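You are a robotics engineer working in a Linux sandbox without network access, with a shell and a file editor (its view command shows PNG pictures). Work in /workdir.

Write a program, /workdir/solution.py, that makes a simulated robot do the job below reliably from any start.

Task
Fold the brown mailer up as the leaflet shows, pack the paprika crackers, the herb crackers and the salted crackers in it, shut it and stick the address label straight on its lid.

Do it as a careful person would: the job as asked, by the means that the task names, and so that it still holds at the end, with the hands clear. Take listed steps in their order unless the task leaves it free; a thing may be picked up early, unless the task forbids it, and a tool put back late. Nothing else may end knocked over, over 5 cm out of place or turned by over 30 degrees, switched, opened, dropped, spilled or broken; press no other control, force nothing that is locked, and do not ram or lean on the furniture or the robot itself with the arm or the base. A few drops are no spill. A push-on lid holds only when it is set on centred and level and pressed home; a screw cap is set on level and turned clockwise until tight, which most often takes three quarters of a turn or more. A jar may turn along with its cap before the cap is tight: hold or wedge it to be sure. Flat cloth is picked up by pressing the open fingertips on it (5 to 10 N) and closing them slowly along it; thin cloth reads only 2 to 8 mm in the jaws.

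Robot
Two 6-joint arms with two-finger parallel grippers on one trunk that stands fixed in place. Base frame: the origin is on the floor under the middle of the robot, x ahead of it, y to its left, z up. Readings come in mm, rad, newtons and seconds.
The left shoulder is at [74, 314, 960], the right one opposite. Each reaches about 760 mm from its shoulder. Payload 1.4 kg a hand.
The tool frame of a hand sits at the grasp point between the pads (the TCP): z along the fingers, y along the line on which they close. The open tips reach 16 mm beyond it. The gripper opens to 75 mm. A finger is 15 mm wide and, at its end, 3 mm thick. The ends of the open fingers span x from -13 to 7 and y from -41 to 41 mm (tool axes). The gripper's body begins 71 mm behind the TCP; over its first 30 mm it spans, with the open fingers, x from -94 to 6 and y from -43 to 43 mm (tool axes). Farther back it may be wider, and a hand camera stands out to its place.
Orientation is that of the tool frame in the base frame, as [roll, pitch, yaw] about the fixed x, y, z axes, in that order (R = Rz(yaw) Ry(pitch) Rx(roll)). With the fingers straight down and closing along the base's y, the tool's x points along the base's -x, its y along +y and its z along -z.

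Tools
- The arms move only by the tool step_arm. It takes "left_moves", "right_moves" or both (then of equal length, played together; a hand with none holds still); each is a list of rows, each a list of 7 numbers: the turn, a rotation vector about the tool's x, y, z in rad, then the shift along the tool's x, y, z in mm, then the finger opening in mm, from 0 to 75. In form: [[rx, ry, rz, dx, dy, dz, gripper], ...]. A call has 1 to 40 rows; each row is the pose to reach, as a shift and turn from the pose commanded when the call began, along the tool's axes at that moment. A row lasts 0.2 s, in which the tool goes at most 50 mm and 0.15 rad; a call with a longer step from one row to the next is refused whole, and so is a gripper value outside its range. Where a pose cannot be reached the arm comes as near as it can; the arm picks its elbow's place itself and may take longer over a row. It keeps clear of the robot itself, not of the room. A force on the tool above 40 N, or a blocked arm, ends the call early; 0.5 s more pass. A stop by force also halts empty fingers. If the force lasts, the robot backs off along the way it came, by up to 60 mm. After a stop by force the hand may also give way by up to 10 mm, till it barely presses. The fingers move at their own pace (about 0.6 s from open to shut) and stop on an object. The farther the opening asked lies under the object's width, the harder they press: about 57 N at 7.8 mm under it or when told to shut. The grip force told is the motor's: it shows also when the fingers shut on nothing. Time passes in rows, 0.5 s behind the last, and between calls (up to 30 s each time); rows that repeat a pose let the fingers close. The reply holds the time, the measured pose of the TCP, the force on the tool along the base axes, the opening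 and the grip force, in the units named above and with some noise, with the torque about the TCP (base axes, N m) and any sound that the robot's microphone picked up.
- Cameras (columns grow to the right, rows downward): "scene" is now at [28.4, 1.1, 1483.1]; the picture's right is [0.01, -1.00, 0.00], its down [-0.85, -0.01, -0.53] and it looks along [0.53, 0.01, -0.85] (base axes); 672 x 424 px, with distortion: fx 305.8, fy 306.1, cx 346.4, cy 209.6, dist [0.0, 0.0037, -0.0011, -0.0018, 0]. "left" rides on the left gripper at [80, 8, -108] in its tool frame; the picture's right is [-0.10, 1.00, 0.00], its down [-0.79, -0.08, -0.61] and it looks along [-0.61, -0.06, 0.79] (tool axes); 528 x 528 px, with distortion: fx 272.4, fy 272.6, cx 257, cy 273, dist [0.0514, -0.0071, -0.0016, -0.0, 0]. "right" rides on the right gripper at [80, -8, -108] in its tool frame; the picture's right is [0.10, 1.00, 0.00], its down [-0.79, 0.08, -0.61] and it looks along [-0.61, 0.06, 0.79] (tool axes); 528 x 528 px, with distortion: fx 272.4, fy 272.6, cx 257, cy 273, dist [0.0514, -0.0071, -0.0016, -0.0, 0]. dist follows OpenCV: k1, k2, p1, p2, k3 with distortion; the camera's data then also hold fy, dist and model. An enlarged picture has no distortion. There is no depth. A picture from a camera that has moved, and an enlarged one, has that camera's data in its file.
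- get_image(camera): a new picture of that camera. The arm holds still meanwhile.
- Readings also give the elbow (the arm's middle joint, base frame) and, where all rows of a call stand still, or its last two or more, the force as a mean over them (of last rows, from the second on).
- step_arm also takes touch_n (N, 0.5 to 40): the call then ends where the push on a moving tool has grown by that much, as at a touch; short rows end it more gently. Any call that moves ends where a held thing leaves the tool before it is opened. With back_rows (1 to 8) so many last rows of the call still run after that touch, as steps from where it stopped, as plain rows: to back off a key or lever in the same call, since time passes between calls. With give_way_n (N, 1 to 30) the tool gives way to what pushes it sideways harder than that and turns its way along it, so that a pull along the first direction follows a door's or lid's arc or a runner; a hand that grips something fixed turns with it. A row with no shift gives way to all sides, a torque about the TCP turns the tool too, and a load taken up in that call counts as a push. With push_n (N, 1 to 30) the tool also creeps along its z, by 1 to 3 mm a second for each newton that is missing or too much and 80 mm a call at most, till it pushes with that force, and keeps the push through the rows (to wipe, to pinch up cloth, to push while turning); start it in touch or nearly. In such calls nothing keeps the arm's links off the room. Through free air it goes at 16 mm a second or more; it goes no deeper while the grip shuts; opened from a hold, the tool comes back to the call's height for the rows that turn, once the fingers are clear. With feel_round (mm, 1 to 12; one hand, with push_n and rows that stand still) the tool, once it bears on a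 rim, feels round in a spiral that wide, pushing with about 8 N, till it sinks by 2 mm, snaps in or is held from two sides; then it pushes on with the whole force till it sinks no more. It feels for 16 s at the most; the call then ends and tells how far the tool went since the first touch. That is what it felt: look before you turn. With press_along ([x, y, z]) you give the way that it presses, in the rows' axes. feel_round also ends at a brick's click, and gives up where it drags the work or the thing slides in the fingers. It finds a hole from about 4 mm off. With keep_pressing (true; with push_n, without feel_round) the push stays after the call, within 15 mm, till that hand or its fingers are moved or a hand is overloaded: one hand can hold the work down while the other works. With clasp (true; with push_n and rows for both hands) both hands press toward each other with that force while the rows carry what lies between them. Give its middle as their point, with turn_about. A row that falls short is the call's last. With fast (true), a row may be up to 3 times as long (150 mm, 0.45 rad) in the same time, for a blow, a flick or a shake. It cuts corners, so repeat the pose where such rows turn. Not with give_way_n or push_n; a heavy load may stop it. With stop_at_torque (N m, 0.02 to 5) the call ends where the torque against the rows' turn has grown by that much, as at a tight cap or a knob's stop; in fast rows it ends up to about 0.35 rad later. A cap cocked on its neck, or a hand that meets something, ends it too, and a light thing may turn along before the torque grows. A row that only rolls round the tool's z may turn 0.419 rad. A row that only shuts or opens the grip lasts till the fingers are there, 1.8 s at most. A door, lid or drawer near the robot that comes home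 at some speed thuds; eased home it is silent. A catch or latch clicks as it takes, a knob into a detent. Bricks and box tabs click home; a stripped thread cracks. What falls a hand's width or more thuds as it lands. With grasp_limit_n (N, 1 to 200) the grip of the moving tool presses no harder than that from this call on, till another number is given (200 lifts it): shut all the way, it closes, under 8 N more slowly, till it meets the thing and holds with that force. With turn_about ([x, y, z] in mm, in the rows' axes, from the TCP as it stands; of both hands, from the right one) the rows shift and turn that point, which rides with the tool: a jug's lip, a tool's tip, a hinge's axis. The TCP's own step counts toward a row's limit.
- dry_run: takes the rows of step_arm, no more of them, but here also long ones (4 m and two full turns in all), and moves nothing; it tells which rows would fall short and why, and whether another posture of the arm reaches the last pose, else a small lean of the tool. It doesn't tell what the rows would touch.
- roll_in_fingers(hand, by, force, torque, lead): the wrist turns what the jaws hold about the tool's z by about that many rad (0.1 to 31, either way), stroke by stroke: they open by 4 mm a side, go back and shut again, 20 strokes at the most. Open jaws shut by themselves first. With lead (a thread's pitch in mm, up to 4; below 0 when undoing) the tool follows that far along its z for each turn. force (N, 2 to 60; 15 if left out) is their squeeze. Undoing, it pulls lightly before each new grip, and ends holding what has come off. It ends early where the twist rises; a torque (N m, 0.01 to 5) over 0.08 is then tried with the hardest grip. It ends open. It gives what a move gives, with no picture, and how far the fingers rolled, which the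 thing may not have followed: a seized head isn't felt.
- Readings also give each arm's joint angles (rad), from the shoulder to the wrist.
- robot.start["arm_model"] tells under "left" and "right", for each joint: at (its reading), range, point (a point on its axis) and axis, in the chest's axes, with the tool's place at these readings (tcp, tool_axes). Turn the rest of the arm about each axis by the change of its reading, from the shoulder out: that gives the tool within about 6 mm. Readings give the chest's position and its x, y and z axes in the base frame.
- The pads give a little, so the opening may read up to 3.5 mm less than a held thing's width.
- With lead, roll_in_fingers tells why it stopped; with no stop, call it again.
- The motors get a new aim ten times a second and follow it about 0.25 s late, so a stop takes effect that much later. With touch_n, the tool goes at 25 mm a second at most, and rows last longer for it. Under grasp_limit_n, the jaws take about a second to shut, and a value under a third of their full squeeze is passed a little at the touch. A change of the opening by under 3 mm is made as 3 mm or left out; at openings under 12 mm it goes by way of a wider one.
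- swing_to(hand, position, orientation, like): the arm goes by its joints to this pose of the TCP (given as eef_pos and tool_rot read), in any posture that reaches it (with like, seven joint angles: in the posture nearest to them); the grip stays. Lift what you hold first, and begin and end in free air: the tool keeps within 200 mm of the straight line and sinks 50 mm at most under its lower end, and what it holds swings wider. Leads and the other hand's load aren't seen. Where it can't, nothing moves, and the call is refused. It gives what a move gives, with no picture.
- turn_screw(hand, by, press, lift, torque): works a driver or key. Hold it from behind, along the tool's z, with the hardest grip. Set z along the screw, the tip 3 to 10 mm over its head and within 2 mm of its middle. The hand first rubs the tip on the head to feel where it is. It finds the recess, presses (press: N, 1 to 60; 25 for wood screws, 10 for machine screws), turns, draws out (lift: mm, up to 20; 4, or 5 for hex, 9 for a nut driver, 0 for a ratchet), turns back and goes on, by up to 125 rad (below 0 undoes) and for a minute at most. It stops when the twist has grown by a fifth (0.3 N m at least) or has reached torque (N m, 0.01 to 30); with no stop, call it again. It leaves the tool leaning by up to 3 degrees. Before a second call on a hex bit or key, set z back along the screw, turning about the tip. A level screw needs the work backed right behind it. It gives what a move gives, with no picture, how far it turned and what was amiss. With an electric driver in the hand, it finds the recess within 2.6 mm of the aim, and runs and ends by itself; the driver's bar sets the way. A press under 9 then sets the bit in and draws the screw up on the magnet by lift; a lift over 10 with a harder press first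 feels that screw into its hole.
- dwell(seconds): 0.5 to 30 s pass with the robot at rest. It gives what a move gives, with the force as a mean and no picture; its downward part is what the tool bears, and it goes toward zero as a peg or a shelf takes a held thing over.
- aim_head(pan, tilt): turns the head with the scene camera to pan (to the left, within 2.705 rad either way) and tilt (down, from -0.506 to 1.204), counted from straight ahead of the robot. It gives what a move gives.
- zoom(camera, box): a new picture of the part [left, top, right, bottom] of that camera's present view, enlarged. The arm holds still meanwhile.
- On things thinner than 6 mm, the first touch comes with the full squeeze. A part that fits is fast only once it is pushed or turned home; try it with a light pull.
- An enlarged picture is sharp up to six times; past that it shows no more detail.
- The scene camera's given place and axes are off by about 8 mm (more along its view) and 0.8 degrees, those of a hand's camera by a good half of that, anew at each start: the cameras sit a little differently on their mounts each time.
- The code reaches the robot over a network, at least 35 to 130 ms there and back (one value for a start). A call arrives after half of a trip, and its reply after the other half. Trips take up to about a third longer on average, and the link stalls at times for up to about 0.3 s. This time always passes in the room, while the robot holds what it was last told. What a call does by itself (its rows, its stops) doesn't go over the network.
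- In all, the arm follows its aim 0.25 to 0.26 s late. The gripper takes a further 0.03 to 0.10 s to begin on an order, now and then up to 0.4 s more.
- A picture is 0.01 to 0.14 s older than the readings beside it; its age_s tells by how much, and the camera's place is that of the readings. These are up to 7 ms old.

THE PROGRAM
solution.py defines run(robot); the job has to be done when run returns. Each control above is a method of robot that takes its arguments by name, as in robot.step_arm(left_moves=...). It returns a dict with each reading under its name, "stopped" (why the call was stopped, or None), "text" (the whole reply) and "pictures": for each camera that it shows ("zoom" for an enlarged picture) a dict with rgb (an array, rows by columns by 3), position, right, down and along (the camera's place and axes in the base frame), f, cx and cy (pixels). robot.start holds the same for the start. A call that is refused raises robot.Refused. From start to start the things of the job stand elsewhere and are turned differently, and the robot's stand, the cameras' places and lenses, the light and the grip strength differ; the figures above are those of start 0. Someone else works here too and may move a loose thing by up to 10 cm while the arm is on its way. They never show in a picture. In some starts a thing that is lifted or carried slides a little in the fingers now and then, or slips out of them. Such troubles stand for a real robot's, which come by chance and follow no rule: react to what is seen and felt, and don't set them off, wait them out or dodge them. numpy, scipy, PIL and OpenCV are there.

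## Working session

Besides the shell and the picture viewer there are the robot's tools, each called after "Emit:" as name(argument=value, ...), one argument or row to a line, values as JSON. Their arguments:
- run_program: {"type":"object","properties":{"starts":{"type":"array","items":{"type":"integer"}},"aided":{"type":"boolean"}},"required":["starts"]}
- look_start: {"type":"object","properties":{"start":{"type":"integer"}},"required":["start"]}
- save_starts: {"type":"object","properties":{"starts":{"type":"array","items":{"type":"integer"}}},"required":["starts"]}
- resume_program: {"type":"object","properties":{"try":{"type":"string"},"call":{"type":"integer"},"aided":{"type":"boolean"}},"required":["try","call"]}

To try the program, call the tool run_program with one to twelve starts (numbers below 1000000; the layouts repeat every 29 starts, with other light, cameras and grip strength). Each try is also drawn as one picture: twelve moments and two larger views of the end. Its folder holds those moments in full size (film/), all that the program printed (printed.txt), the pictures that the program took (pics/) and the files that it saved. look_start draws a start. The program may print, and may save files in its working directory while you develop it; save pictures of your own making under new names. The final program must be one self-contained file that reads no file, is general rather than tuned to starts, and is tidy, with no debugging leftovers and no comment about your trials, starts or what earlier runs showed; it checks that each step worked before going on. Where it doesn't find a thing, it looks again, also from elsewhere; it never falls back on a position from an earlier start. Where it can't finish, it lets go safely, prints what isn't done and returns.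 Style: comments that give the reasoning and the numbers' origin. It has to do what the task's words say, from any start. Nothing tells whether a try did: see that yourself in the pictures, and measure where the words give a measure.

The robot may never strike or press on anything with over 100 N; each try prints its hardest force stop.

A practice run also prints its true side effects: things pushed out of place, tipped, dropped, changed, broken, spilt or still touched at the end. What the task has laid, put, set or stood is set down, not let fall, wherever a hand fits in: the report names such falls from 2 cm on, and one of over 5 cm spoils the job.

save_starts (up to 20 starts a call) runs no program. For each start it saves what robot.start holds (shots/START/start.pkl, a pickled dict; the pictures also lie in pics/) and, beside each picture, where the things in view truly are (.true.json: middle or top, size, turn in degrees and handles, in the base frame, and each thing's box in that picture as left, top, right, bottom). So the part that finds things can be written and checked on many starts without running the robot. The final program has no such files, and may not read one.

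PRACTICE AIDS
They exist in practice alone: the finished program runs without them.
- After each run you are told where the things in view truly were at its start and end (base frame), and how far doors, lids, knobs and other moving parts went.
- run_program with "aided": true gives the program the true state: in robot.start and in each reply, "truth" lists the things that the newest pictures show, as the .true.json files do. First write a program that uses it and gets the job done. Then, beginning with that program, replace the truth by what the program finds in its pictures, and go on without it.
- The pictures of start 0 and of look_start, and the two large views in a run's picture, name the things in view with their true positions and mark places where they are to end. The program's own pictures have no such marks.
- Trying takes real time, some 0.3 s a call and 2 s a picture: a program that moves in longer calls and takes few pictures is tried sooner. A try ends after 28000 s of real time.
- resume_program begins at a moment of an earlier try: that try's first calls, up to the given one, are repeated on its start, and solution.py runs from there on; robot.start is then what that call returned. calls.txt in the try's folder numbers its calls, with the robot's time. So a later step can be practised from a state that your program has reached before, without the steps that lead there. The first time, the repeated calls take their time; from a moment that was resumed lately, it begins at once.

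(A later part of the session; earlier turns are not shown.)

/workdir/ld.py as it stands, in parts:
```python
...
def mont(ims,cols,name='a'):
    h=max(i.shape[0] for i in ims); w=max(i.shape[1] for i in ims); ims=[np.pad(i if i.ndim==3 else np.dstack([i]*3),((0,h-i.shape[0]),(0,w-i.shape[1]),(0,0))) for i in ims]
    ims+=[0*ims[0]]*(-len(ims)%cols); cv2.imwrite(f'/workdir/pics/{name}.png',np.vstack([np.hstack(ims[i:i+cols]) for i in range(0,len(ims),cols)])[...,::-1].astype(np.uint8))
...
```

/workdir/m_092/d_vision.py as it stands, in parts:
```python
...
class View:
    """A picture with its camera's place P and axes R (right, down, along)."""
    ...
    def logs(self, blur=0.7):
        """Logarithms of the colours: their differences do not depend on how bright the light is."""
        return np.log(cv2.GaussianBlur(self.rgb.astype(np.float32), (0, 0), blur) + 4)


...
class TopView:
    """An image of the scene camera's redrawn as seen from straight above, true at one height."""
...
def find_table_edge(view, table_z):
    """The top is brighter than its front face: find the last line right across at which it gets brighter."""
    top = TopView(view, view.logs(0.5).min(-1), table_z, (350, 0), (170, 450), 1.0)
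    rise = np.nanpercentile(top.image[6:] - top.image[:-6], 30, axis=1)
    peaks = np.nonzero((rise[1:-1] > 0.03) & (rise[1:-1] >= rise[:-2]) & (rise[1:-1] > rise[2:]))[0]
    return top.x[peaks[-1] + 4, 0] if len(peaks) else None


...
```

```bash
cd /workdir; cat m/d_vision.py; cat m/x_dev.py; ls runs/092_start27 runs/092_start28 runs/092_start28/film; cat runs/092_start28/printed.txt runs/092_start120/printed.txt
```

```text
# ------------------------------------------------------------------ pictures

TABLE_Z = 740.0  # a usual worktop; calibration refines it


class View:
    """A picture with its camera's place P and axes R (right, down, along)."""

    def __init__(self, picture):
        self.rgb = picture['rgb']
        self.P = np.array(picture['position'], float)
        self.R = Rotation.from_matrix(np.stack([picture[k] for k in ('right', 'down', 'along')], 1)).as_matrix()
        self.focal = np.array([picture['f'], picture.get('fy', picture['f'])])
        self.middle = np.array([picture['cx'], picture['cy']])
        self.dist = picture.get('dist')
        self.size = np.array(self.rgb.shape[1::-1])

    def project(self, points, P=None, R=None):
        d = (points - (self.P if P is None else P)) @ (self.R if R is None else R)
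        depth = np.maximum(d[..., 2], 1e-3)
        x, y = d[..., 0] / depth, d[..., 1] / depth
        if self.dist is not None:
            k1, k2, p1, p2, k3 = self.dist
            r2 = np.minimum(x * x + y * y, 3)  # the polynomial means nothing outside the picture
            gain = 1 + k1 * r2 + k2 * r2 ** 2 + k3 * r2 ** 3
            x, y = (x * gain + 2 * p1 * x * y + p2 * (r2 + 2 * x * x),
                    y * gain + p1 * (r2 + 2 * y * y) + 2 * p2 * x * y)
        return np.stack([x, y], -1) * self.focal + self.middle

    def sees(self, pixels, margin=3):
        return ((pixels >= margin) & (pixels < self.size - margin)).all(-1)

    def logs(self, blur=0.7):
        """Logarithms of the colours: their differences do not depend on how bright the light is."""
        return np.log(cv2.GaussianBlur(self.rgb.astype(np.float32), (0, 0), blur) + 4)


def sample(image, pixels):
    """An image read at a 2-d array of pixel positions; NaN outside it."""
    pixels = np.clip(pixels, -1e4, 1e4).astype(np.float32)
    return cv2.remap(image, pixels[..., 0], pixels[..., 1], cv2.INTER_LINEAR, borderValue=(np.nan,) * 3)


class TopView:
    """An image of the scene camera's redrawn as seen from straight above, true at one height."""

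    def __init__(self, view, image, height, middle=(520, 0), half=(380, 640), mm=3.0):
        self.corner, self.mm = np.subtract(middle[:2], half), mm
        x, y = np.mgrid[0:2 * half[0]:mm, 0:2 * half[1]:mm] + self.corner[:, None, None]
        self.x, self.y = x, y
        self.image = sample(image, view.project(np.dstack([x, y, np.full_like(x, height)])))

    def match(self, outline, turns, hole=None, band=12):
        """Where the image is highest just inside an outline and lowest just outside it: x, y, turn; the contrast."""
        image, best = np.nan_to_num(self.image), (None, -np.inf)
        width = int(band / self.mm)
        for turn in turns:
            shapes = [shape @ rot(Z, turn)[:2, :2].T / self.mm for shape in (outline, hole) if shape is not None]
            low = shapes[0].min(0) - width - 1
            mask = np.zeros((shapes[0].max(0) + width + 2 - low).astype(int), np.uint8)
            for shape, value in zip(shapes, (1, 0)):
                cv2.fillPoly(mask, [np.round((shape - low)[:, ::-1] * 16).astype(np.int32)], value, shift=4)
            brush = np.ones((2 * width + 1,) * 2, np.uint8)
            inside, outside = mask - cv2.erode(mask, brush), cv2.dilate(mask, brush) - mask
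            pattern = (inside / inside.sum() - outside / outside.sum()).astype(np.float32)
            _, score, _, spot = cv2.minMaxLoc(cv2.matchTemplate(image, pattern, cv2.TM_CCORR))
            if score > best[1]:
                best = np.r_[self.corner + (spot[::-1] - low) * self.mm, turn], score
        return best


def centred(length, width):
    return np.array(rectangle(-length / 2, length / 2, -width / 2, width / 2))


def find_blank(view, table_z):
    """The card's red is about twice its blue, the table's about the same as its blue."""
    logs = view.logs()
    top = TopView(view, np.clip(logs[..., 0] - logs[..., 2], 0, 0.7), table_z, mm=4.0)
    place, contrast = top.match(BLANK, range(-45, 46, 2))
    return place if contrast > 0.2 else None


def find_table_edge(view, table_z):
    """The top is brighter than its front face: find the last line right across at which it gets brighter."""
    top = TopView(view, view.logs(0.5).min(-1), table_z, (350, 0), (170, 450), 1.0)
    rise = np.nanpercentile(top.image[6:] - top.image[:-6], 30, axis=1)
    peaks = np.nonzero((rise[1:-1] > 0.03) & (rise[1:-1] >= rise[:-2]) & (rise[1:-1] > rise[2:]))[0]
    return top.x[peaks[-1] + 4, 0] if len(peaks) else None


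TRAY = np.array([260.0, 170, 22])  # as high as the boxes on it
FEEDER = np.array([118.0, 120, 75])
FEEDER_BEHIND = 43.0  # from the label's middle to the feeder's
LABEL = np.array([80.0, 60])
CRACKERS = np.array([74.0, 42, 18])


def darkness(view):
    """1 for black and for strong colours, 0 for the table."""
    weakest = view.logs().min(-1)
    return np.clip((np.percentile(weakest, 90) - weakest - 0.3) / 0.5, 0, 1).astype(np.float32)


def find_tray(view, table_z, edge_x):
    top = TopView(view, darkness(view), table_z + 10, mm=4.0)
    top.image[top.x < edge_x] = 0
    place, contrast = top.match(centred(*TRAY[:2]), range(-90, 90, 3))
    return place if contrast > 0.5 else None


def find_feeder(view, table_z, edge_x):
    """The place of the white label that sticks out of the black feeder, to some millimetres."""
    top = TopView(view, darkness(view), table_z + FEEDER[2])
    top.image[top.x < edge_x] = 0
    place, contrast = top.match(centred(*FEEDER[:2]) + [FEEDER_BEHIND, 0], range(-40, 41, 3), centred(*LABEL))
    return place if contrast > 0.35 else None


def fit_rectangle(view, image, place, size, origin, axes=np.eye(3), reach=10):
    """Move a rectangle in the plane of these axes till its sides lie where the image falls off outward.
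    Returns its place, and the share of its sides that do."""
    rim, out = edge_points(centred(*size), 4)
    for reach in (reach, 5, 2.5):
        steps = np.arange(-reach - 1, reach + 1.01, 0.25)
        line = (rim[:, None] + steps[:, None] * out[:, None]) @ rot(Z, place[2]).T + [*place[:2], 0]
        values = np.nan_to_num(sample(image, view.project(origin + line @ axes.T)))
        fall = values[:, :-8] - values[:, 8:]
        found = fall.max(1) > 0.4 * np.percentile(fall.max(1), 75)
        offset = steps[4:-4][fall.argmax(1)][found]
        slopes = np.c_[out[:, :2], np.radians(np.cross(rim, out)[:, 2])][found]
        step, left, _ = newton_step(lambda x: np.c_[x @ slopes.T - offset, x * 0.01], 3, reach / 5)
        place = place + np.r_[rot(Z, place[2])[:2, :2] @ step[:2], step[2]]
    return place, np.sum(np.abs(left[:-3]) < 1) / len(rim)


def cracker_colour(view, name):
    """How strongly each pixel shows this box's colour; the brown card stays under 0.1."""
    red, green, blue = np.moveaxis(np.log(np.exp(view.logs()) + 12), -1, 0)  # the 12 calms the dark tray's noise
    return {'paprika': red - green - 0.6 * np.maximum(green - blue, 0) - 0.15,
            'herb': green - 0.6 * red - 0.4 * blue, 'salted': blue - red}[name].astype(np.float32)


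def find_crackers(view, name, top_z, edge_x, **area):
    """Place and turn (of the long side) of a box that lies flat with its top at top_z; None if there is none."""
    top = TopView(view, cracker_colour(view, name), top_z, mm=1.0, **area)
    mask = ((top.image > 0.25) & (top.x > edge_x)).astype(np.uint8)
    mask = cv2.morphologyEx(cv2.morphologyEx(mask, cv2.MORPH_OPEN, np.ones((2, 2))), cv2.MORPH_CLOSE, np.ones((9, 9)))
    blobs = [cv2.convexHull(c) for c in cv2.findContours(mask, cv2.RETR_EXTERNAL, cv2.CHAIN_APPROX_NONE)[0]]
    blobs = [blob for blob in blobs if 0.5 < cv2.contourArea(blob) / CRACKERS[0] / CRACKERS[1] < 1.9]
    if not blobs:
        return None
    hull = max(blobs, key=cv2.contourArea)[:, 0, ::-1] + top.corner - 0.5
    # The sides that face the camera widen the blob, so its two far edges place the box.
    toward = (view.P[:2] - hull.mean(0)) * CRACKERS[2] / (view.P[2] - top_z)
    best = None
    for turn in np.arange(-90, 90, 1.0):
        axes = rot(Z, turn)[:2, :2]
        local, side = hull @ axes, toward @ axes
        excess = np.ptp(local, axis=0) - CRACKERS[:2]
        misfit = np.abs(excess - np.clip(excess, 0, np.abs(side))).sum() + 0.3 * excess.sum()
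        middle = np.where(side < 0, local.max(0) - CRACKERS[:2] / 2, local.min(0) + CRACKERS[:2] / 2)
        if best is None or misfit < best[0]:
            best = misfit, np.r_[axes @ middle, turn]
    return best[1]


import pickle, sys, time, traceback, os
LOG=open('log.txt','w')
np.set_printoptions(precision=1,suppress=True,linewidth=200)
def log(*a): print(*a,file=LOG,flush=True)
NAMES={'front wall':'front','back wall':'back','lid':'lid','tuck flap':'tuck'}
for _h in SIDE: NAMES.update({f'{_h} {a}':f'{_h} {b}' for a,b in (('outer wall','outer'),('wall top','top'),('inner wall','inner'),('front ear','front ear'),('back ear','back ear'),('lid wing','wing'))})
def short(k): return ''.join(w[0] for w in k.split()) if ' ' in k else k[0].upper()
class Spy:
    def __init__(s,r): s.r=r; s.start=r.start; s.Refused=r.Refused; s.n=0; s.T={}; s.fresh={}; s.age={}; s.note(r.start)
    def note(s,rep):
        s.fresh={t['name']:t for t in rep.get('truth',[])}; s.T.update(s.fresh); s.age.update(dict.fromkeys(s.fresh,s.n))
    def __getattr__(s,name):
        f=getattr(s.r,name)
        def call(**k):
            s.n+=1; rep=f(**k); s.note(rep); return rep
        return call
def where():
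    f=[x.name for x in traceback.extract_stack() if x.name not in('bring_and','<lambda>','work','go','play','send','run','work_through','look','dev_work','<module>','call','where','main','look_afresh')]
    return '/'.join(f[-2:])
class DevJob(Job):
    gauge=None; shown=None; looks=0
    def true_state(s,T=None):
        T=s.robot.T if T is None else T; m=T.get('brown mailer'); pl=None
        if m and s.gauge is not None:
            t0,c0=s.gauge; p=np.array([*m['centre'][:2],m['yaw']+90.]); pl=np.r_[c0[:2]+rot(Z,c0[2]-t0[2])[:2,:2]@(p-t0)[:2],(p[2]+c0[2]-t0[2]+90)%180-90]
        return pl,{'base':float(m['tilt']) if m and m['tilt']>12 else 0.}|{NAMES[k[13:]]:float(t['now']) for k,t in T.items() if k[13:] in NAMES and 'now' in t}
    def changes(s):
        if s.gauge is None: return ''
        pl,a=s.true_state(); o=[]; s.shown=s.shown or {}
        for k,v in a.items():
            if abs(v-s.shown.get(k,0))>2.5: s.shown[k]=v; o.append('%s=%d'%(short(k),v))
        d=np.r_[((pl-s.place)[:2])@s.axes[:2,:2],pl[2]-s.place[2],s.robot.T['brown mailer']['tilt']]
        if np.abs(d-s.shown.get('d',0)).max()>1.9: s.shown['d']=d; o.append('off(%d,%d,%d) tilt %d'%tuple(np.round(d)))
        for k,t in s.robot.T.items():
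            if 'mailer' not in k and 'centre' in t:
                v=np.r_[t['centre'],t.get('yaw',0),t.get('tilt',0)]
                k=k+' '
                if k in s.shown and np.abs(v-s.shown[k]).max()>2.5:
                    m=s.robot.T['brown mailer']; l=rot(Z,m['yaw']+90).T@(v[:3]-[*m['centre'][:2],740]); o.append('%s(%d,%d,%d|%d,%d)'%(k.split()[0][:5],*l,(v[3]-m['yaw']+180)%180-90,v[4])); s.shown[k]=v
                s.shown.setdefault(k,v)
        return ' '.join(o)
    def send(s,rows,options):
        hs=list(rows); n=len(rows[hs[0]]); h0=len(s.heard)
        try: return super().send(rows,options)
        finally:
            o=[]
            for h in hs:
                w=s.waypoint(h,s.true_joints(h),0); a=s.aim(h); F=s.axes.T@s.reply[h+'_ft_force']
                o.append('%s(%d,%d,%d) e(%d,%d,%d) F(%d,%d,%d) w%.1f'%(h[0].upper(),*np.round(a.P),*np.round(w.P-a.P),*np.round(F),s.width(h)))
            if s.gauge is not None: log('%d %.0fs %s x%d'%(s.robot.n,s.reply['time'],where(),n),*o,s.changes(),s.heard[h0:],'STOP '+s.reply['stopped'][:90] if s.reply['stopped'] else '',*[k for k in s.reply if 'out of reach' in k])
    def carry(s,hand,place,way=None): log('carry',hand,s.place,'->',np.array(place)); super().carry(hand,place,way)
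    def survey(s):
        key='/workdir/cache/%d_%d_%d.pkl'%tuple(np.round(s.robot.start['left_eef_pos'])+np.round(s.robot.start['right_eef_pos']))
        key=key.replace('.pkl','_%d.pkl'%int(s.robot.start['pictures']['scene']['f']*10))
        if CFG.get('cache') and os.path.exists(key):
            for hand in sorted(SIDE, key=lambda hand: -SIDE[hand] * s.reply[hand + '_eef_pos'][1]): s.swing(hand,park_joints(SIDE[hand]))
            s.robot.aim_head(pan=0,tilt=HEAD_TILT); rows={h:a.row for h,a in s.arms.items()}; rep=s.reply
            s.restore(pickle.load(open(key,'rb'))); s.reply=rep; s.overview()
            for h,a in s.arms.items(): a.rest_at(rows[h].command,75)
            s.lead=choose_lead(s)
        else:
            super().survey(); pickle.dump(s.state(),open('survey.pkl','wb')); open('key.txt','w').write(key)
        m=s.robot.T.get('brown mailer')
        if m: s.gauge=np.array([*m['centre'][:2],m['yaw']+90.]),s.place.copy(); log('gauge',*s.gauge,'table',s.table_z,s.edge_x,{k:b.centre for k,b in s.things.items()})
    def state(s):
        d={k:v for k,v in s.__dict__.items() if k not in('robot','arms','reply','things','scene')}
        d['arms']={h:{k:(tuple(v) if k=='row' else v) for k,v in a.__dict__.items()} for h,a in s.arms.items()}
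        for a in d['arms'].values(): a['burden']=tuple(a['burden']) if a['burden'] else None
        d['things']={k:tuple(b) for k,b in s.things.items()}; d['reply']={k:v for k,v in s.reply.items() if k not in('pictures','truth')}
        d['scene']=dict(s.scene.__dict__,rgb=None) if s.scene else None
        return pickle.loads(pickle.dumps(d))
    def restore(s,d):
        d=pickle.loads(pickle.dumps(d))
        for h,a in d.pop('arms').items(): s.arms[h].__dict__.update(a,row=Row(*a['row']),burden=Burden(*a['burden']) if a['burden'] else None)
        s.things={k:Block(*b) for k,b in d.pop('things').items()}; sc=d.pop('scene'); s.scene=View.__new__(View); s.scene.__dict__.update(sc); s.__dict__.update(d); s.angles={'base':0,**s.angles}
    def zoom_on(s,*a,**k):
        v=super().zoom_on(*a,**k); s.zooms=None; DevJob.last=v; return v
    def record(s,kind,before,view,**more):
        with open('data.pkl','ab') as f: pickle.dump(dict(kind=kind,n=s.robot.n,where=where(),state=before,view=dict(view.__dict__),true=s.true_state(),fresh=s.true_state(s.robot.fresh),T=dict(s.robot.T),age=dict(s.robot.age),**more),f)
    def hand_view(s,hand):
        v=DevJob.hv=super().hand_view(hand); s.record('hand',s.state(),v,hand=hand); return v
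    def label_in_jaws(s,hand):
        p=super().label_in_jaws(hand); s.record('low',s.state(),DevJob.last); log(s.robot.n,'INJAWS',p); return p
    def label_ahead(s,hand,place):
        x=super().label_ahead(hand,place); v=DevJob.hv; seen,share=fit_rectangle(v,v.logs().mean(-1),place,LABEL,(s.table_z+FEEDER[2])*Z); log(s.robot.n,'AHEAD',x,seen-place,'%.2f'%share); return x
    def slits_show(s):
        x=super().slits_show(); log(s.robot.n,'SLITS',x); return x
    def sight_of(s,*a):
        x=super().sight_of(*a); s.sights=getattr(s,'sights',0)+1; f=x.share_seen
        def share(st): s.share=f(st); s.seen=st; return s.share
        x.share_seen=share; return x
    def stays_put(s):
        x=super().stays_put(); s.record('stays',s.state(),DevJob.last); log(s.robot.n,'STAYS',where(),x,s.seen[:3]-s.place,'%.2f'%s.share); return x
    def find_box(s,name,packed=False):
        b=super().find_box(name,packed); t=[t for k,t in s.robot.T.items() if k.startswith(name)]; s.record('box',s.state(),DevJob.last,name=name)
        log(s.robot.n,'BOX',name,packed,None if b is None else np.r_[(b[:3]-s.origin)@s.axes,b[3]-s.place[2]],'err',None if b is None or not t else np.r_[b[:2]-t[0]['centre'][:2],(b[3]-t[0]['yaw']+90)%180-90]); return b
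    def find_label_on_lid(s):
        p=super().find_label_on_lid(); s.record('label',s.state(),DevJob.last); log(s.robot.n,'LABEL',None if p is None else np.r_[((p-s.place)@s.axes)[:2],p[2]-s.place[2]]); return p
    def look(s,*doubtful):
        before=s.state()
        if CFG.get('truth'):
            s.zoom_on(s.card()@s.axes.T+s.origin,35); pl,a=s.true_state()[0],s.true_state({k:t for k,t in s.robot.T.items() if s.robot.age.get(k,0)>=s.robot.n-(2 if NAMES.get(k[13:]) in doubtful else 0)})[1]; s.record('look',before,DevJob.last,doubtful=doubtful)
            log(s.robot.n,'LOOK',where(),'place err',pl-s.place,' '.join('%s %d>%d'%(short(k),s.angles[k],v) for k,v in a.items() if abs(v-s.angles[k])>5),'unseen',*[short(k) for k in s.angles if k not in a])
            s.place=pl; s.angles.update(a)
        else:
            c=time.process_time(); s.sights=0
            try: super().look(*doubtful)
            finally:
                s.record('look',before,DevJob.last,doubtful=doubtful,got=(s.place.copy(),dict(s.angles))); pl,a=s.true_state()
                if pl is not None: log(s.robot.n,'LOOK',where(),'%.1fs sh%.2f'%(time.process_time()-c,s.share),'WIDE'*(s.sights>1),'moved',s.place-before['place'],'err',s.place-pl,' '.join('%s %d>%d(%d)'%(short(k),before['angles'][k],s.angles[k],v) for k,v in a.items() if abs(v-s.angles[k])>4 or k in doubtful))
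                else: log(s.robot.n,'LOOK',where(),'moved',s.place-before['place'],' '.join('%s %d>%d'%(short(k),before['angles'][k],v) for k,v in s.angles.items() if abs(v-before['angles'][k])>5 or k in doubtful))
    def steps(s):
        out=super().steps()
        def wrap(name,work,done):
            def dev_work(job):
                log('=====',name,'call',job.robot.n,'t %.0f'%job.reply['time'],'wall %.0f'%(time.time()-T0),job.place)
                with open('check.pkl','ab') as f: pickle.dump((job.robot.n,name,job.state(),dict(job.robot.T)),f)
                if name==CFG.get('until') or time.time()-T0>CFG.get('wall',1e9): raise Quit(name)
                try: work(job)
                except Exception as t:
                    if not isinstance(t,Trouble): log(traceback.format_exc())
                    log('TROUBLE',name,t); job.troubles=getattr(job,'troubles',0)+1
                    if job.eyes: job.record('trouble',job.state(),job.zoom_on(job.card()@job.axes.T+job.origin,90))
                    if job.troubles>CFG.get('troubles',99): raise Quit(f'{name}: {t}')
                    raise
            return name,dev_work,done
        return [wrap(*x) for x in out]
class Quit(BaseException): pass
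def loads(path):
    with open(path,'rb') as f:
        while True:
            try: yield pickle.load(f)
            except EOFError: return
def run(robot):
    global T0,JOB; T0=time.time(); spy=Spy(robot); JOB=job=DevJob(spy)
    for folder,call in CFG.get('resume',()):
        for n,name,d,T in loads(f'/workdir/runs/{folder}/check.pkl'):
            if n==call and abs(d['reply']['time']-robot.start.get('time',d['reply']['time']))<CFG.get('dt',3) and job.eyes is None: job.restore(d); spy.n=n; spy.T=dict(T,**spy.T); log('resumed',folder,n,name,robot.start.get('time'),d['reply']['time'])
    try: work_through(job,CFG.get('tries',4)); print('left:',[x[0] for x in job.steps()[job.progress:]][:1],'t %.0f wall %.0f'%(job.reply['time'],time.time()-T0))
    except Quit as q: print('quit at',q,'t %.0f wall %.0f'%(job.reply['time'],time.time()-T0))
    except Exception: log(traceback.format_exc()); print(traceback.format_exc()[-400:])

_best=best_place
def best_place(job,work,places=None):
    c=time.process_time(); x=_best(job,work,places)
    if x[1]>60: log('  cost %.0f'%x[1],x[0],'%.1fs'%(time.process_time()-c))
    return x


def sabotage(name,tag,when=lambda job:True):
    f=globals()[name]
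    def g(job,*a,**k):
        f(job,*a,**k)
        if isinstance(job,Job) and CFG.get('sab') and tag not in job.__dict__.setdefault('sabbed',[]) and when(job,*a):
            mine=CFG['sab'][int(abs(job.robot.start['left_eef_pos'][0])*10)%len(CFG['sab'])]
            if tag in mine: job.sabbed.append(tag); log('SABOTAGE',tag); raise Trouble('sabotage '+tag)
    globals()[name]=g
def _sab_grip(job,hand,low=1.3,high=4.5):
    tag='r%d'%(len(job.rolled)+1)
    if (low,high)==(5,24) and CFG.get('sab') and tag not in job.__dict__.setdefault('sabbed',[]) and tag in CFG['sab'][int(abs(job.robot.start['left_eef_pos'][0])*10)%len(CFG['sab'])]:
        job.sabbed.append(tag); log('SABOTAGE',tag); raise Trouble('sabotage '+tag)
    Job.expect_grip(job,hand,low,high)
DevJob.expect_grip=_sab_grip
sabotage('twist_flap','w',lambda job,h,flap,*a:flap=='right wing')
sabotage('leave_lid','t',lambda job,h:True)
if CFG.get('peel'):
    def _peel_steps(s):
        def test(job):
            job.angles.update(dict.fromkeys(PANELS,0.)); DevJob.look=lambda *a:None
            job.place=np.array([425.,-10,6]); DevJob.stays_put=lambda s:True; DevJob.card=lambda s:np.zeros((1,3))
            peel_label(job); log('HOLD',[np.allclose(h,job.label_hold) for h in LABEL_HOLDS].index(True))
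            grip=label_grip(LABEL_SPOT,np.eye(3),LABEL_TILT,job.label_hold); job.move('right',shifted(grip,[5,0,75])); job.go({'right':[shifted(grip,[8,0,48])]},8)
            job.label_in_jaws('right'); t=[t for k,t in job.robot.T.items() if k.startswith('addr')][0]
            log('TRUE',(np.array(t['centre'])-job.origin)@job.axes,t['yaw']-job.place[2],t['tilt']); raise Quit('peel')
        return [('survey the table',type(s).survey,s.eyes is not None),('peel',test,False)]
    Job.steps=_peel_steps
runs/092_start27:
calls.txt
film
film.png
pics
printed.txt
solution.py

runs/092_start28:
calls.txt
film
film.png
pics
printed.txt
solution.py

runs/092_start28/film:
00_0s.png
01_23s.png
02_42s.png
03_71s.png
04_87s.png
05_105s.png
06_131s.png
07_155s.png
08_204s.png
09_265s.png
10_320s.png
11_393s.png
fold the right ears in: the arm was stopped: stopped in row 13 (left hand): the force on the tool passed its limit at 40 N (the readings are from after the stop); the commanded pose is now the measured one
Not done: fold the right ears in, raise side wall 1, raise side wall 2, roll side wall 1 over, roll side wall 2 over, pack cracker box 1, pack cracker box 2, pack cracker box 3, fold the lid's flaps, shut the lid, stick the label on
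roll side wall 1 over: the arm was stopped: stopped in row 5 (left hand): the force on the tool passed its limit at 42 N (the readings are from after the stop); the commanded pose is now the measured one
roll side wall 2 over: the tabs of the right side do not click
roll side wall 2 over: the tabs of the right side do not click
roll side wall 2 over: the tabs of the right side do not click
roll side wall 2 over: the tabs of the right side do not click
Not done: roll side wall 2 over, pack cracker box 1, pack cracker box 2, pack cracker box 3, fold the lid's flaps, shut the lid, stick the label on
```

```bash
cd /workdir; ls runs/092_start27/pics | head -80; cat runs/092_start27/printed.txt; cat ld.py; ls shots | tr '\n' ' '; tail -5 runs/092_start27/calls.txt
```

```text
000_left.json
000_left.png
000_right.json
000_right.png
000_scene.json
000_scene.png
004_scene.json
004_scene.png
005_zoom.json
005_zoom.png
007_left.json
007_left.png
010_left.json
010_left.png
012_left.json
012_left.png
014_left.json
014_left.png
017_left.json
017_left.png
019_left.json
019_left.png
022_left.json
022_left.png
024_left.json
024_left.png
026_left.json
026_left.png
029_left.json
029_left.png
031_left.json
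031_left.png
035_right.json
035_right.png
037_right.json
037_right.png
040_right.json
040_right.png
042_right.json
042_right.png
045_right.json
045_right.png
047_right.json
047_right.png
050_right.json
050_right.png
052_right.json
052_right.png
054_right.json
054_right.png
057_right.json
057_right.png
059_right.json
059_right.png
062_scene.json
062_scene.png
063_scene.json
063_scene.png
064_zoom.json
064_zoom.png
065_zoom.json
065_zoom.png
066_zoom.json
066_zoom.png
067_zoom.json
067_zoom.png
survey the table: the table's edge is not to be seen
back off: unsupported operand type(s) for +: 'NoneType' and 'int'
raise the back wall: unsupported operand type(s) for -: 'NoneType' and 'int'
back off: unsupported operand type(s) for +: 'NoneType' and 'int'
raise the back wall: unsupported operand type(s) for -: 'NoneType' and 'int'
back off: unsupported operand type(s) for +: 'NoneType' and 'int'
raise the back wall: unsupported operand type(s) for -: 'NoneType' and 'int'
back off: unsupported operand type(s) for +: 'NoneType' and 'int'
raise the back wall: unsupported operand type(s) for -: 'NoneType' and 'int'
back off: unsupported operand type(s) for +: 'NoneType' and 'int'
Not done: raise the back wall, raise the front wall, fold the left ears in, fold the right ears in, raise side wall 1, raise side wall 2, roll side wall 1 over, roll side wall 2 over, pack cracker box 1, pack cracker box 2, pack cracker box 3, fold the lid's flaps, shut the lid, stick the label on
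import pickle,glob,time,sys,os
for f in sorted(glob.glob('/workdir/m/[a-w]_*.py')): exec(compile(open(f).read(),f,'exec'))
np.set_printoptions(precision=1,suppress=True,linewidth=190)
STARTS=[0,1,2,3,4,5,6,7,8,10,13,14]
def cal(s): return pickle.load(open(f'/workdir/runs/079_start{s}/cal.pkl','rb'))
def pic(o): return list(o['reply']['pictures'].values())[0]
def mont(ims,cols,name='a'):
    h=max(i.shape[0] for i in ims); w=max(i.shape[1] for i in ims); ims=[np.pad(i if i.ndim==3 else np.dstack([i]*3),((0,h-i.shape[0]),(0,w-i.shape[1]),(0,0))) for i in ims]
    ims+=[0*ims[0]]*(-len(ims)%cols); cv2.imwrite(f'/workdir/pics/{name}.png',np.vstack([np.hstack(ims[i:i+cols]) for i in range(0,len(ims),cols)])[...,::-1].astype(np.uint8))
def loads(path):
    with open(path,'rb') as f:
        while True:
            try: yield pickle.load(f)
            except EOFError: return
0 1 10 11 12 13 14 2 3 4 5 6 7 8 9 53 73.8 s get_image
54 74.0 s zoom
55 74.2 s zoom
56 74.3 s zoom
57 74.4 s zoom
```

View /workdir/runs/092_start28/film.png

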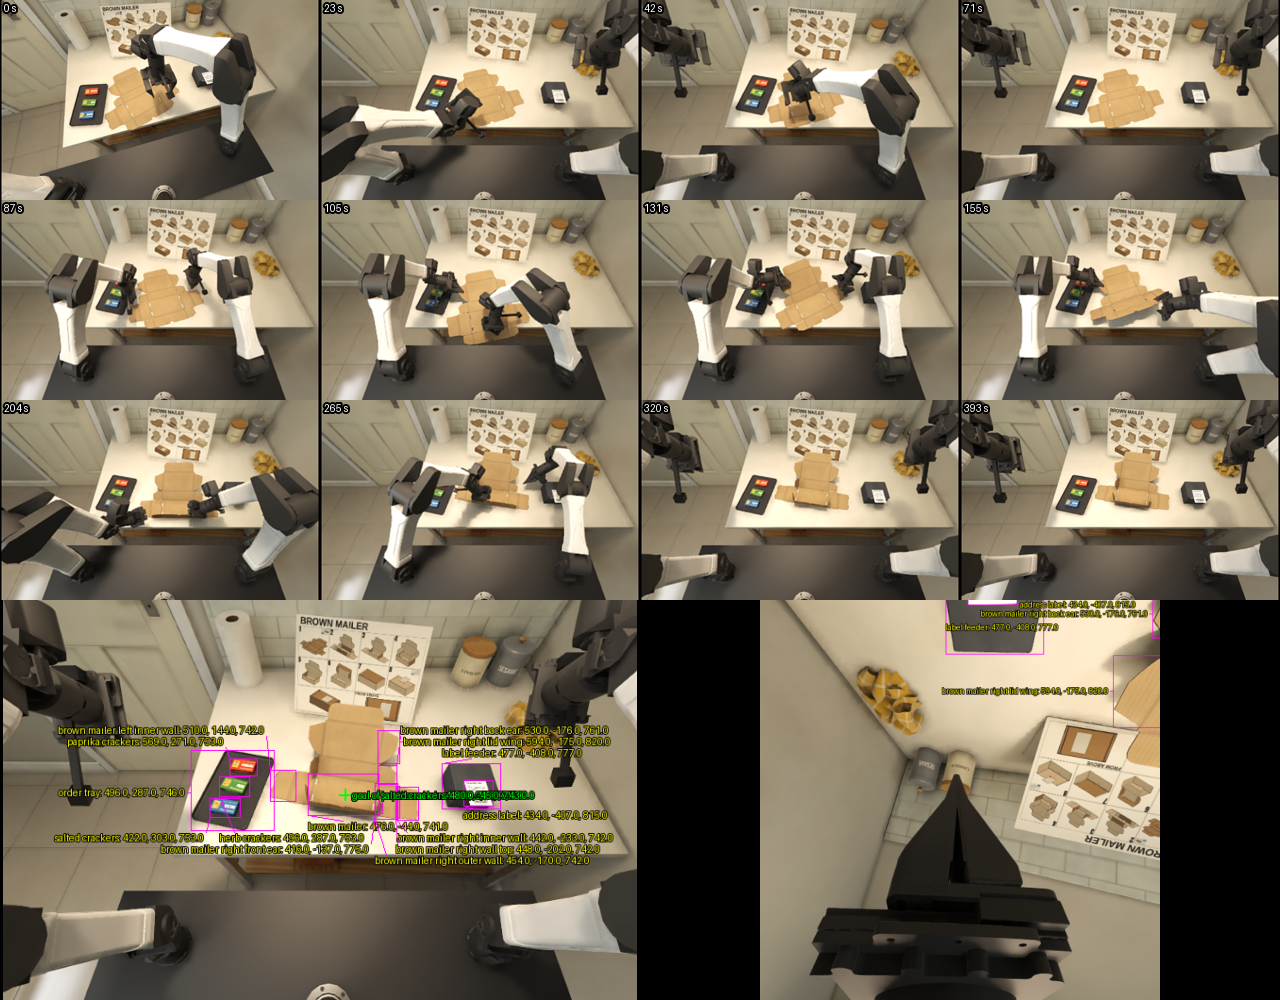

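View /workdir/runs/092_start120/film.png

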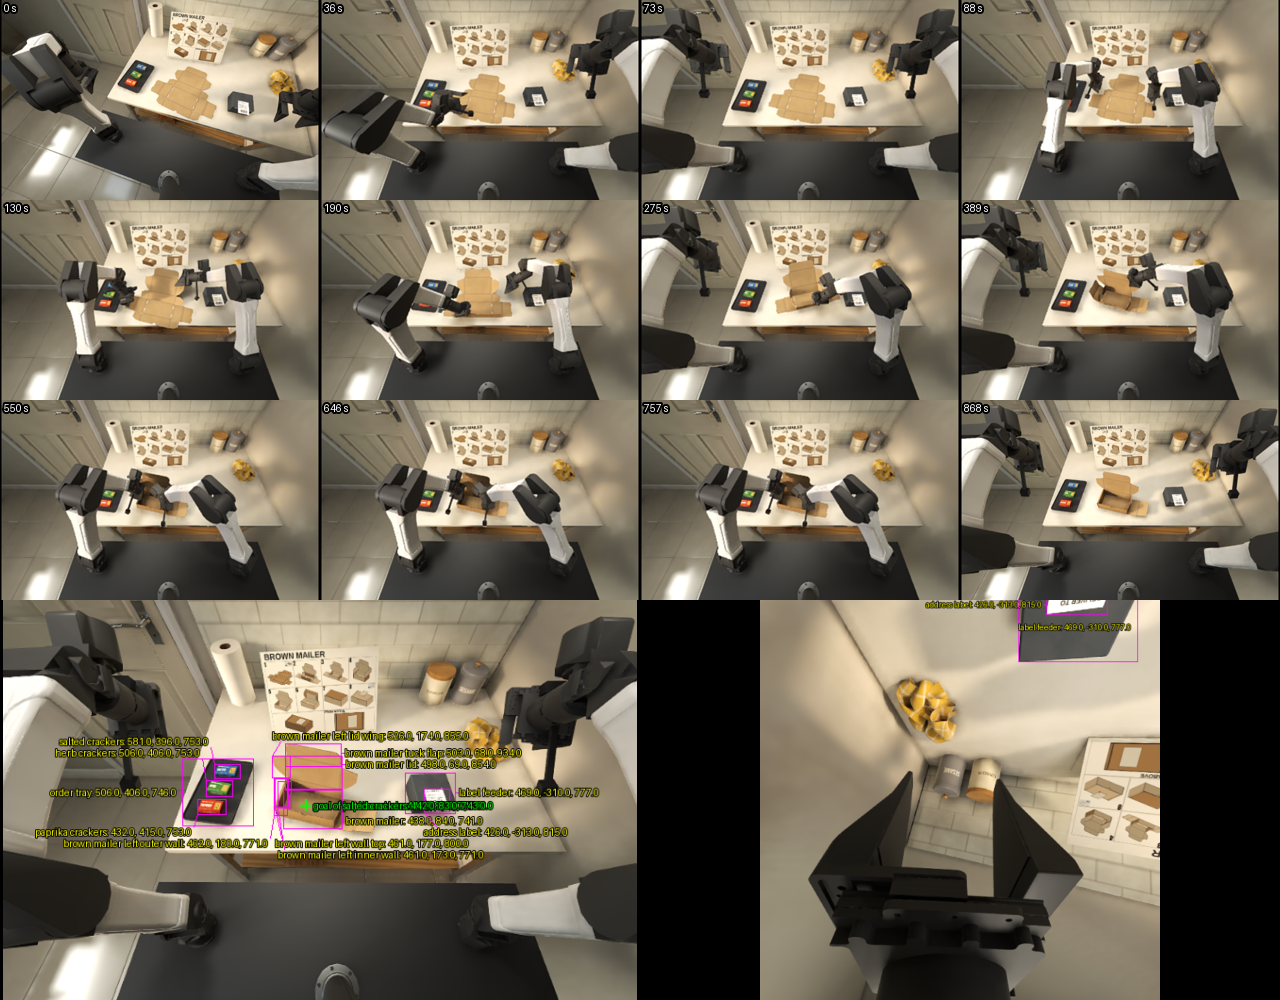

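```bash
cd /workdir; cat > q15.py <<'E'
from ld import *
import json
from PIL import Image
def load(p):
    d=json.load(open(p+'.json')); d['rgb']=np.array(Image.open(p+'.png').convert('RGB')); return View(d)
if __name__=='__main__':
    ims=[]
    for n in ('004','063'):
        v=load(f'runs/092_start27/pics/{n}_scene'); print(v.P, find_table_edge(v,740))
        top = TopView(v, v.logs(0.5).min(-1), 740, (350, 0), (200, 450), 1.0)
        rise = np.nanpercentile(top.image[6:] - top.image[:-6], 30, axis=1)
        print([(int(top.x[i+3,0]),round(float(rise[i]),3)) for i in range(1,len(rise)-1) if rise[i]>0.01 and rise[i]>=rise[i-1] and rise[i]>rise[i+1]])
        ims+=[v.rgb,TopView(v,v.rgb.astype(np.float32),740,(350,0),(200,336),1.0).image[::-1,::-1]]
    mont([np.nan_to_num(i) for i in ims],2)
E
python3 q15.py; head -c 600 runs/092_start27/pics/004_scene.json
```

```text
[  27.1   -0.  1481.7] 202.0
[(200, 0.15), (202, 0.145)]
[  27.1   -0.  1481.7] 201.0
[(201, 0.16)]
{"position": [27.1, -0.0, 1481.7], "right": [-0.0001, -1.0, 0.0], "down": [-0.8573, 0.0001, -0.5148], "along": [0.5148, 0.0, -0.8573], "f": 302.0, "cx": 346.4, "cy": 209.6, "fy": 302.3, "dist": [0.0, 0.0037, -0.0011, -0.0018, 0], "model": "radial", "age_s": 0.038}
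```

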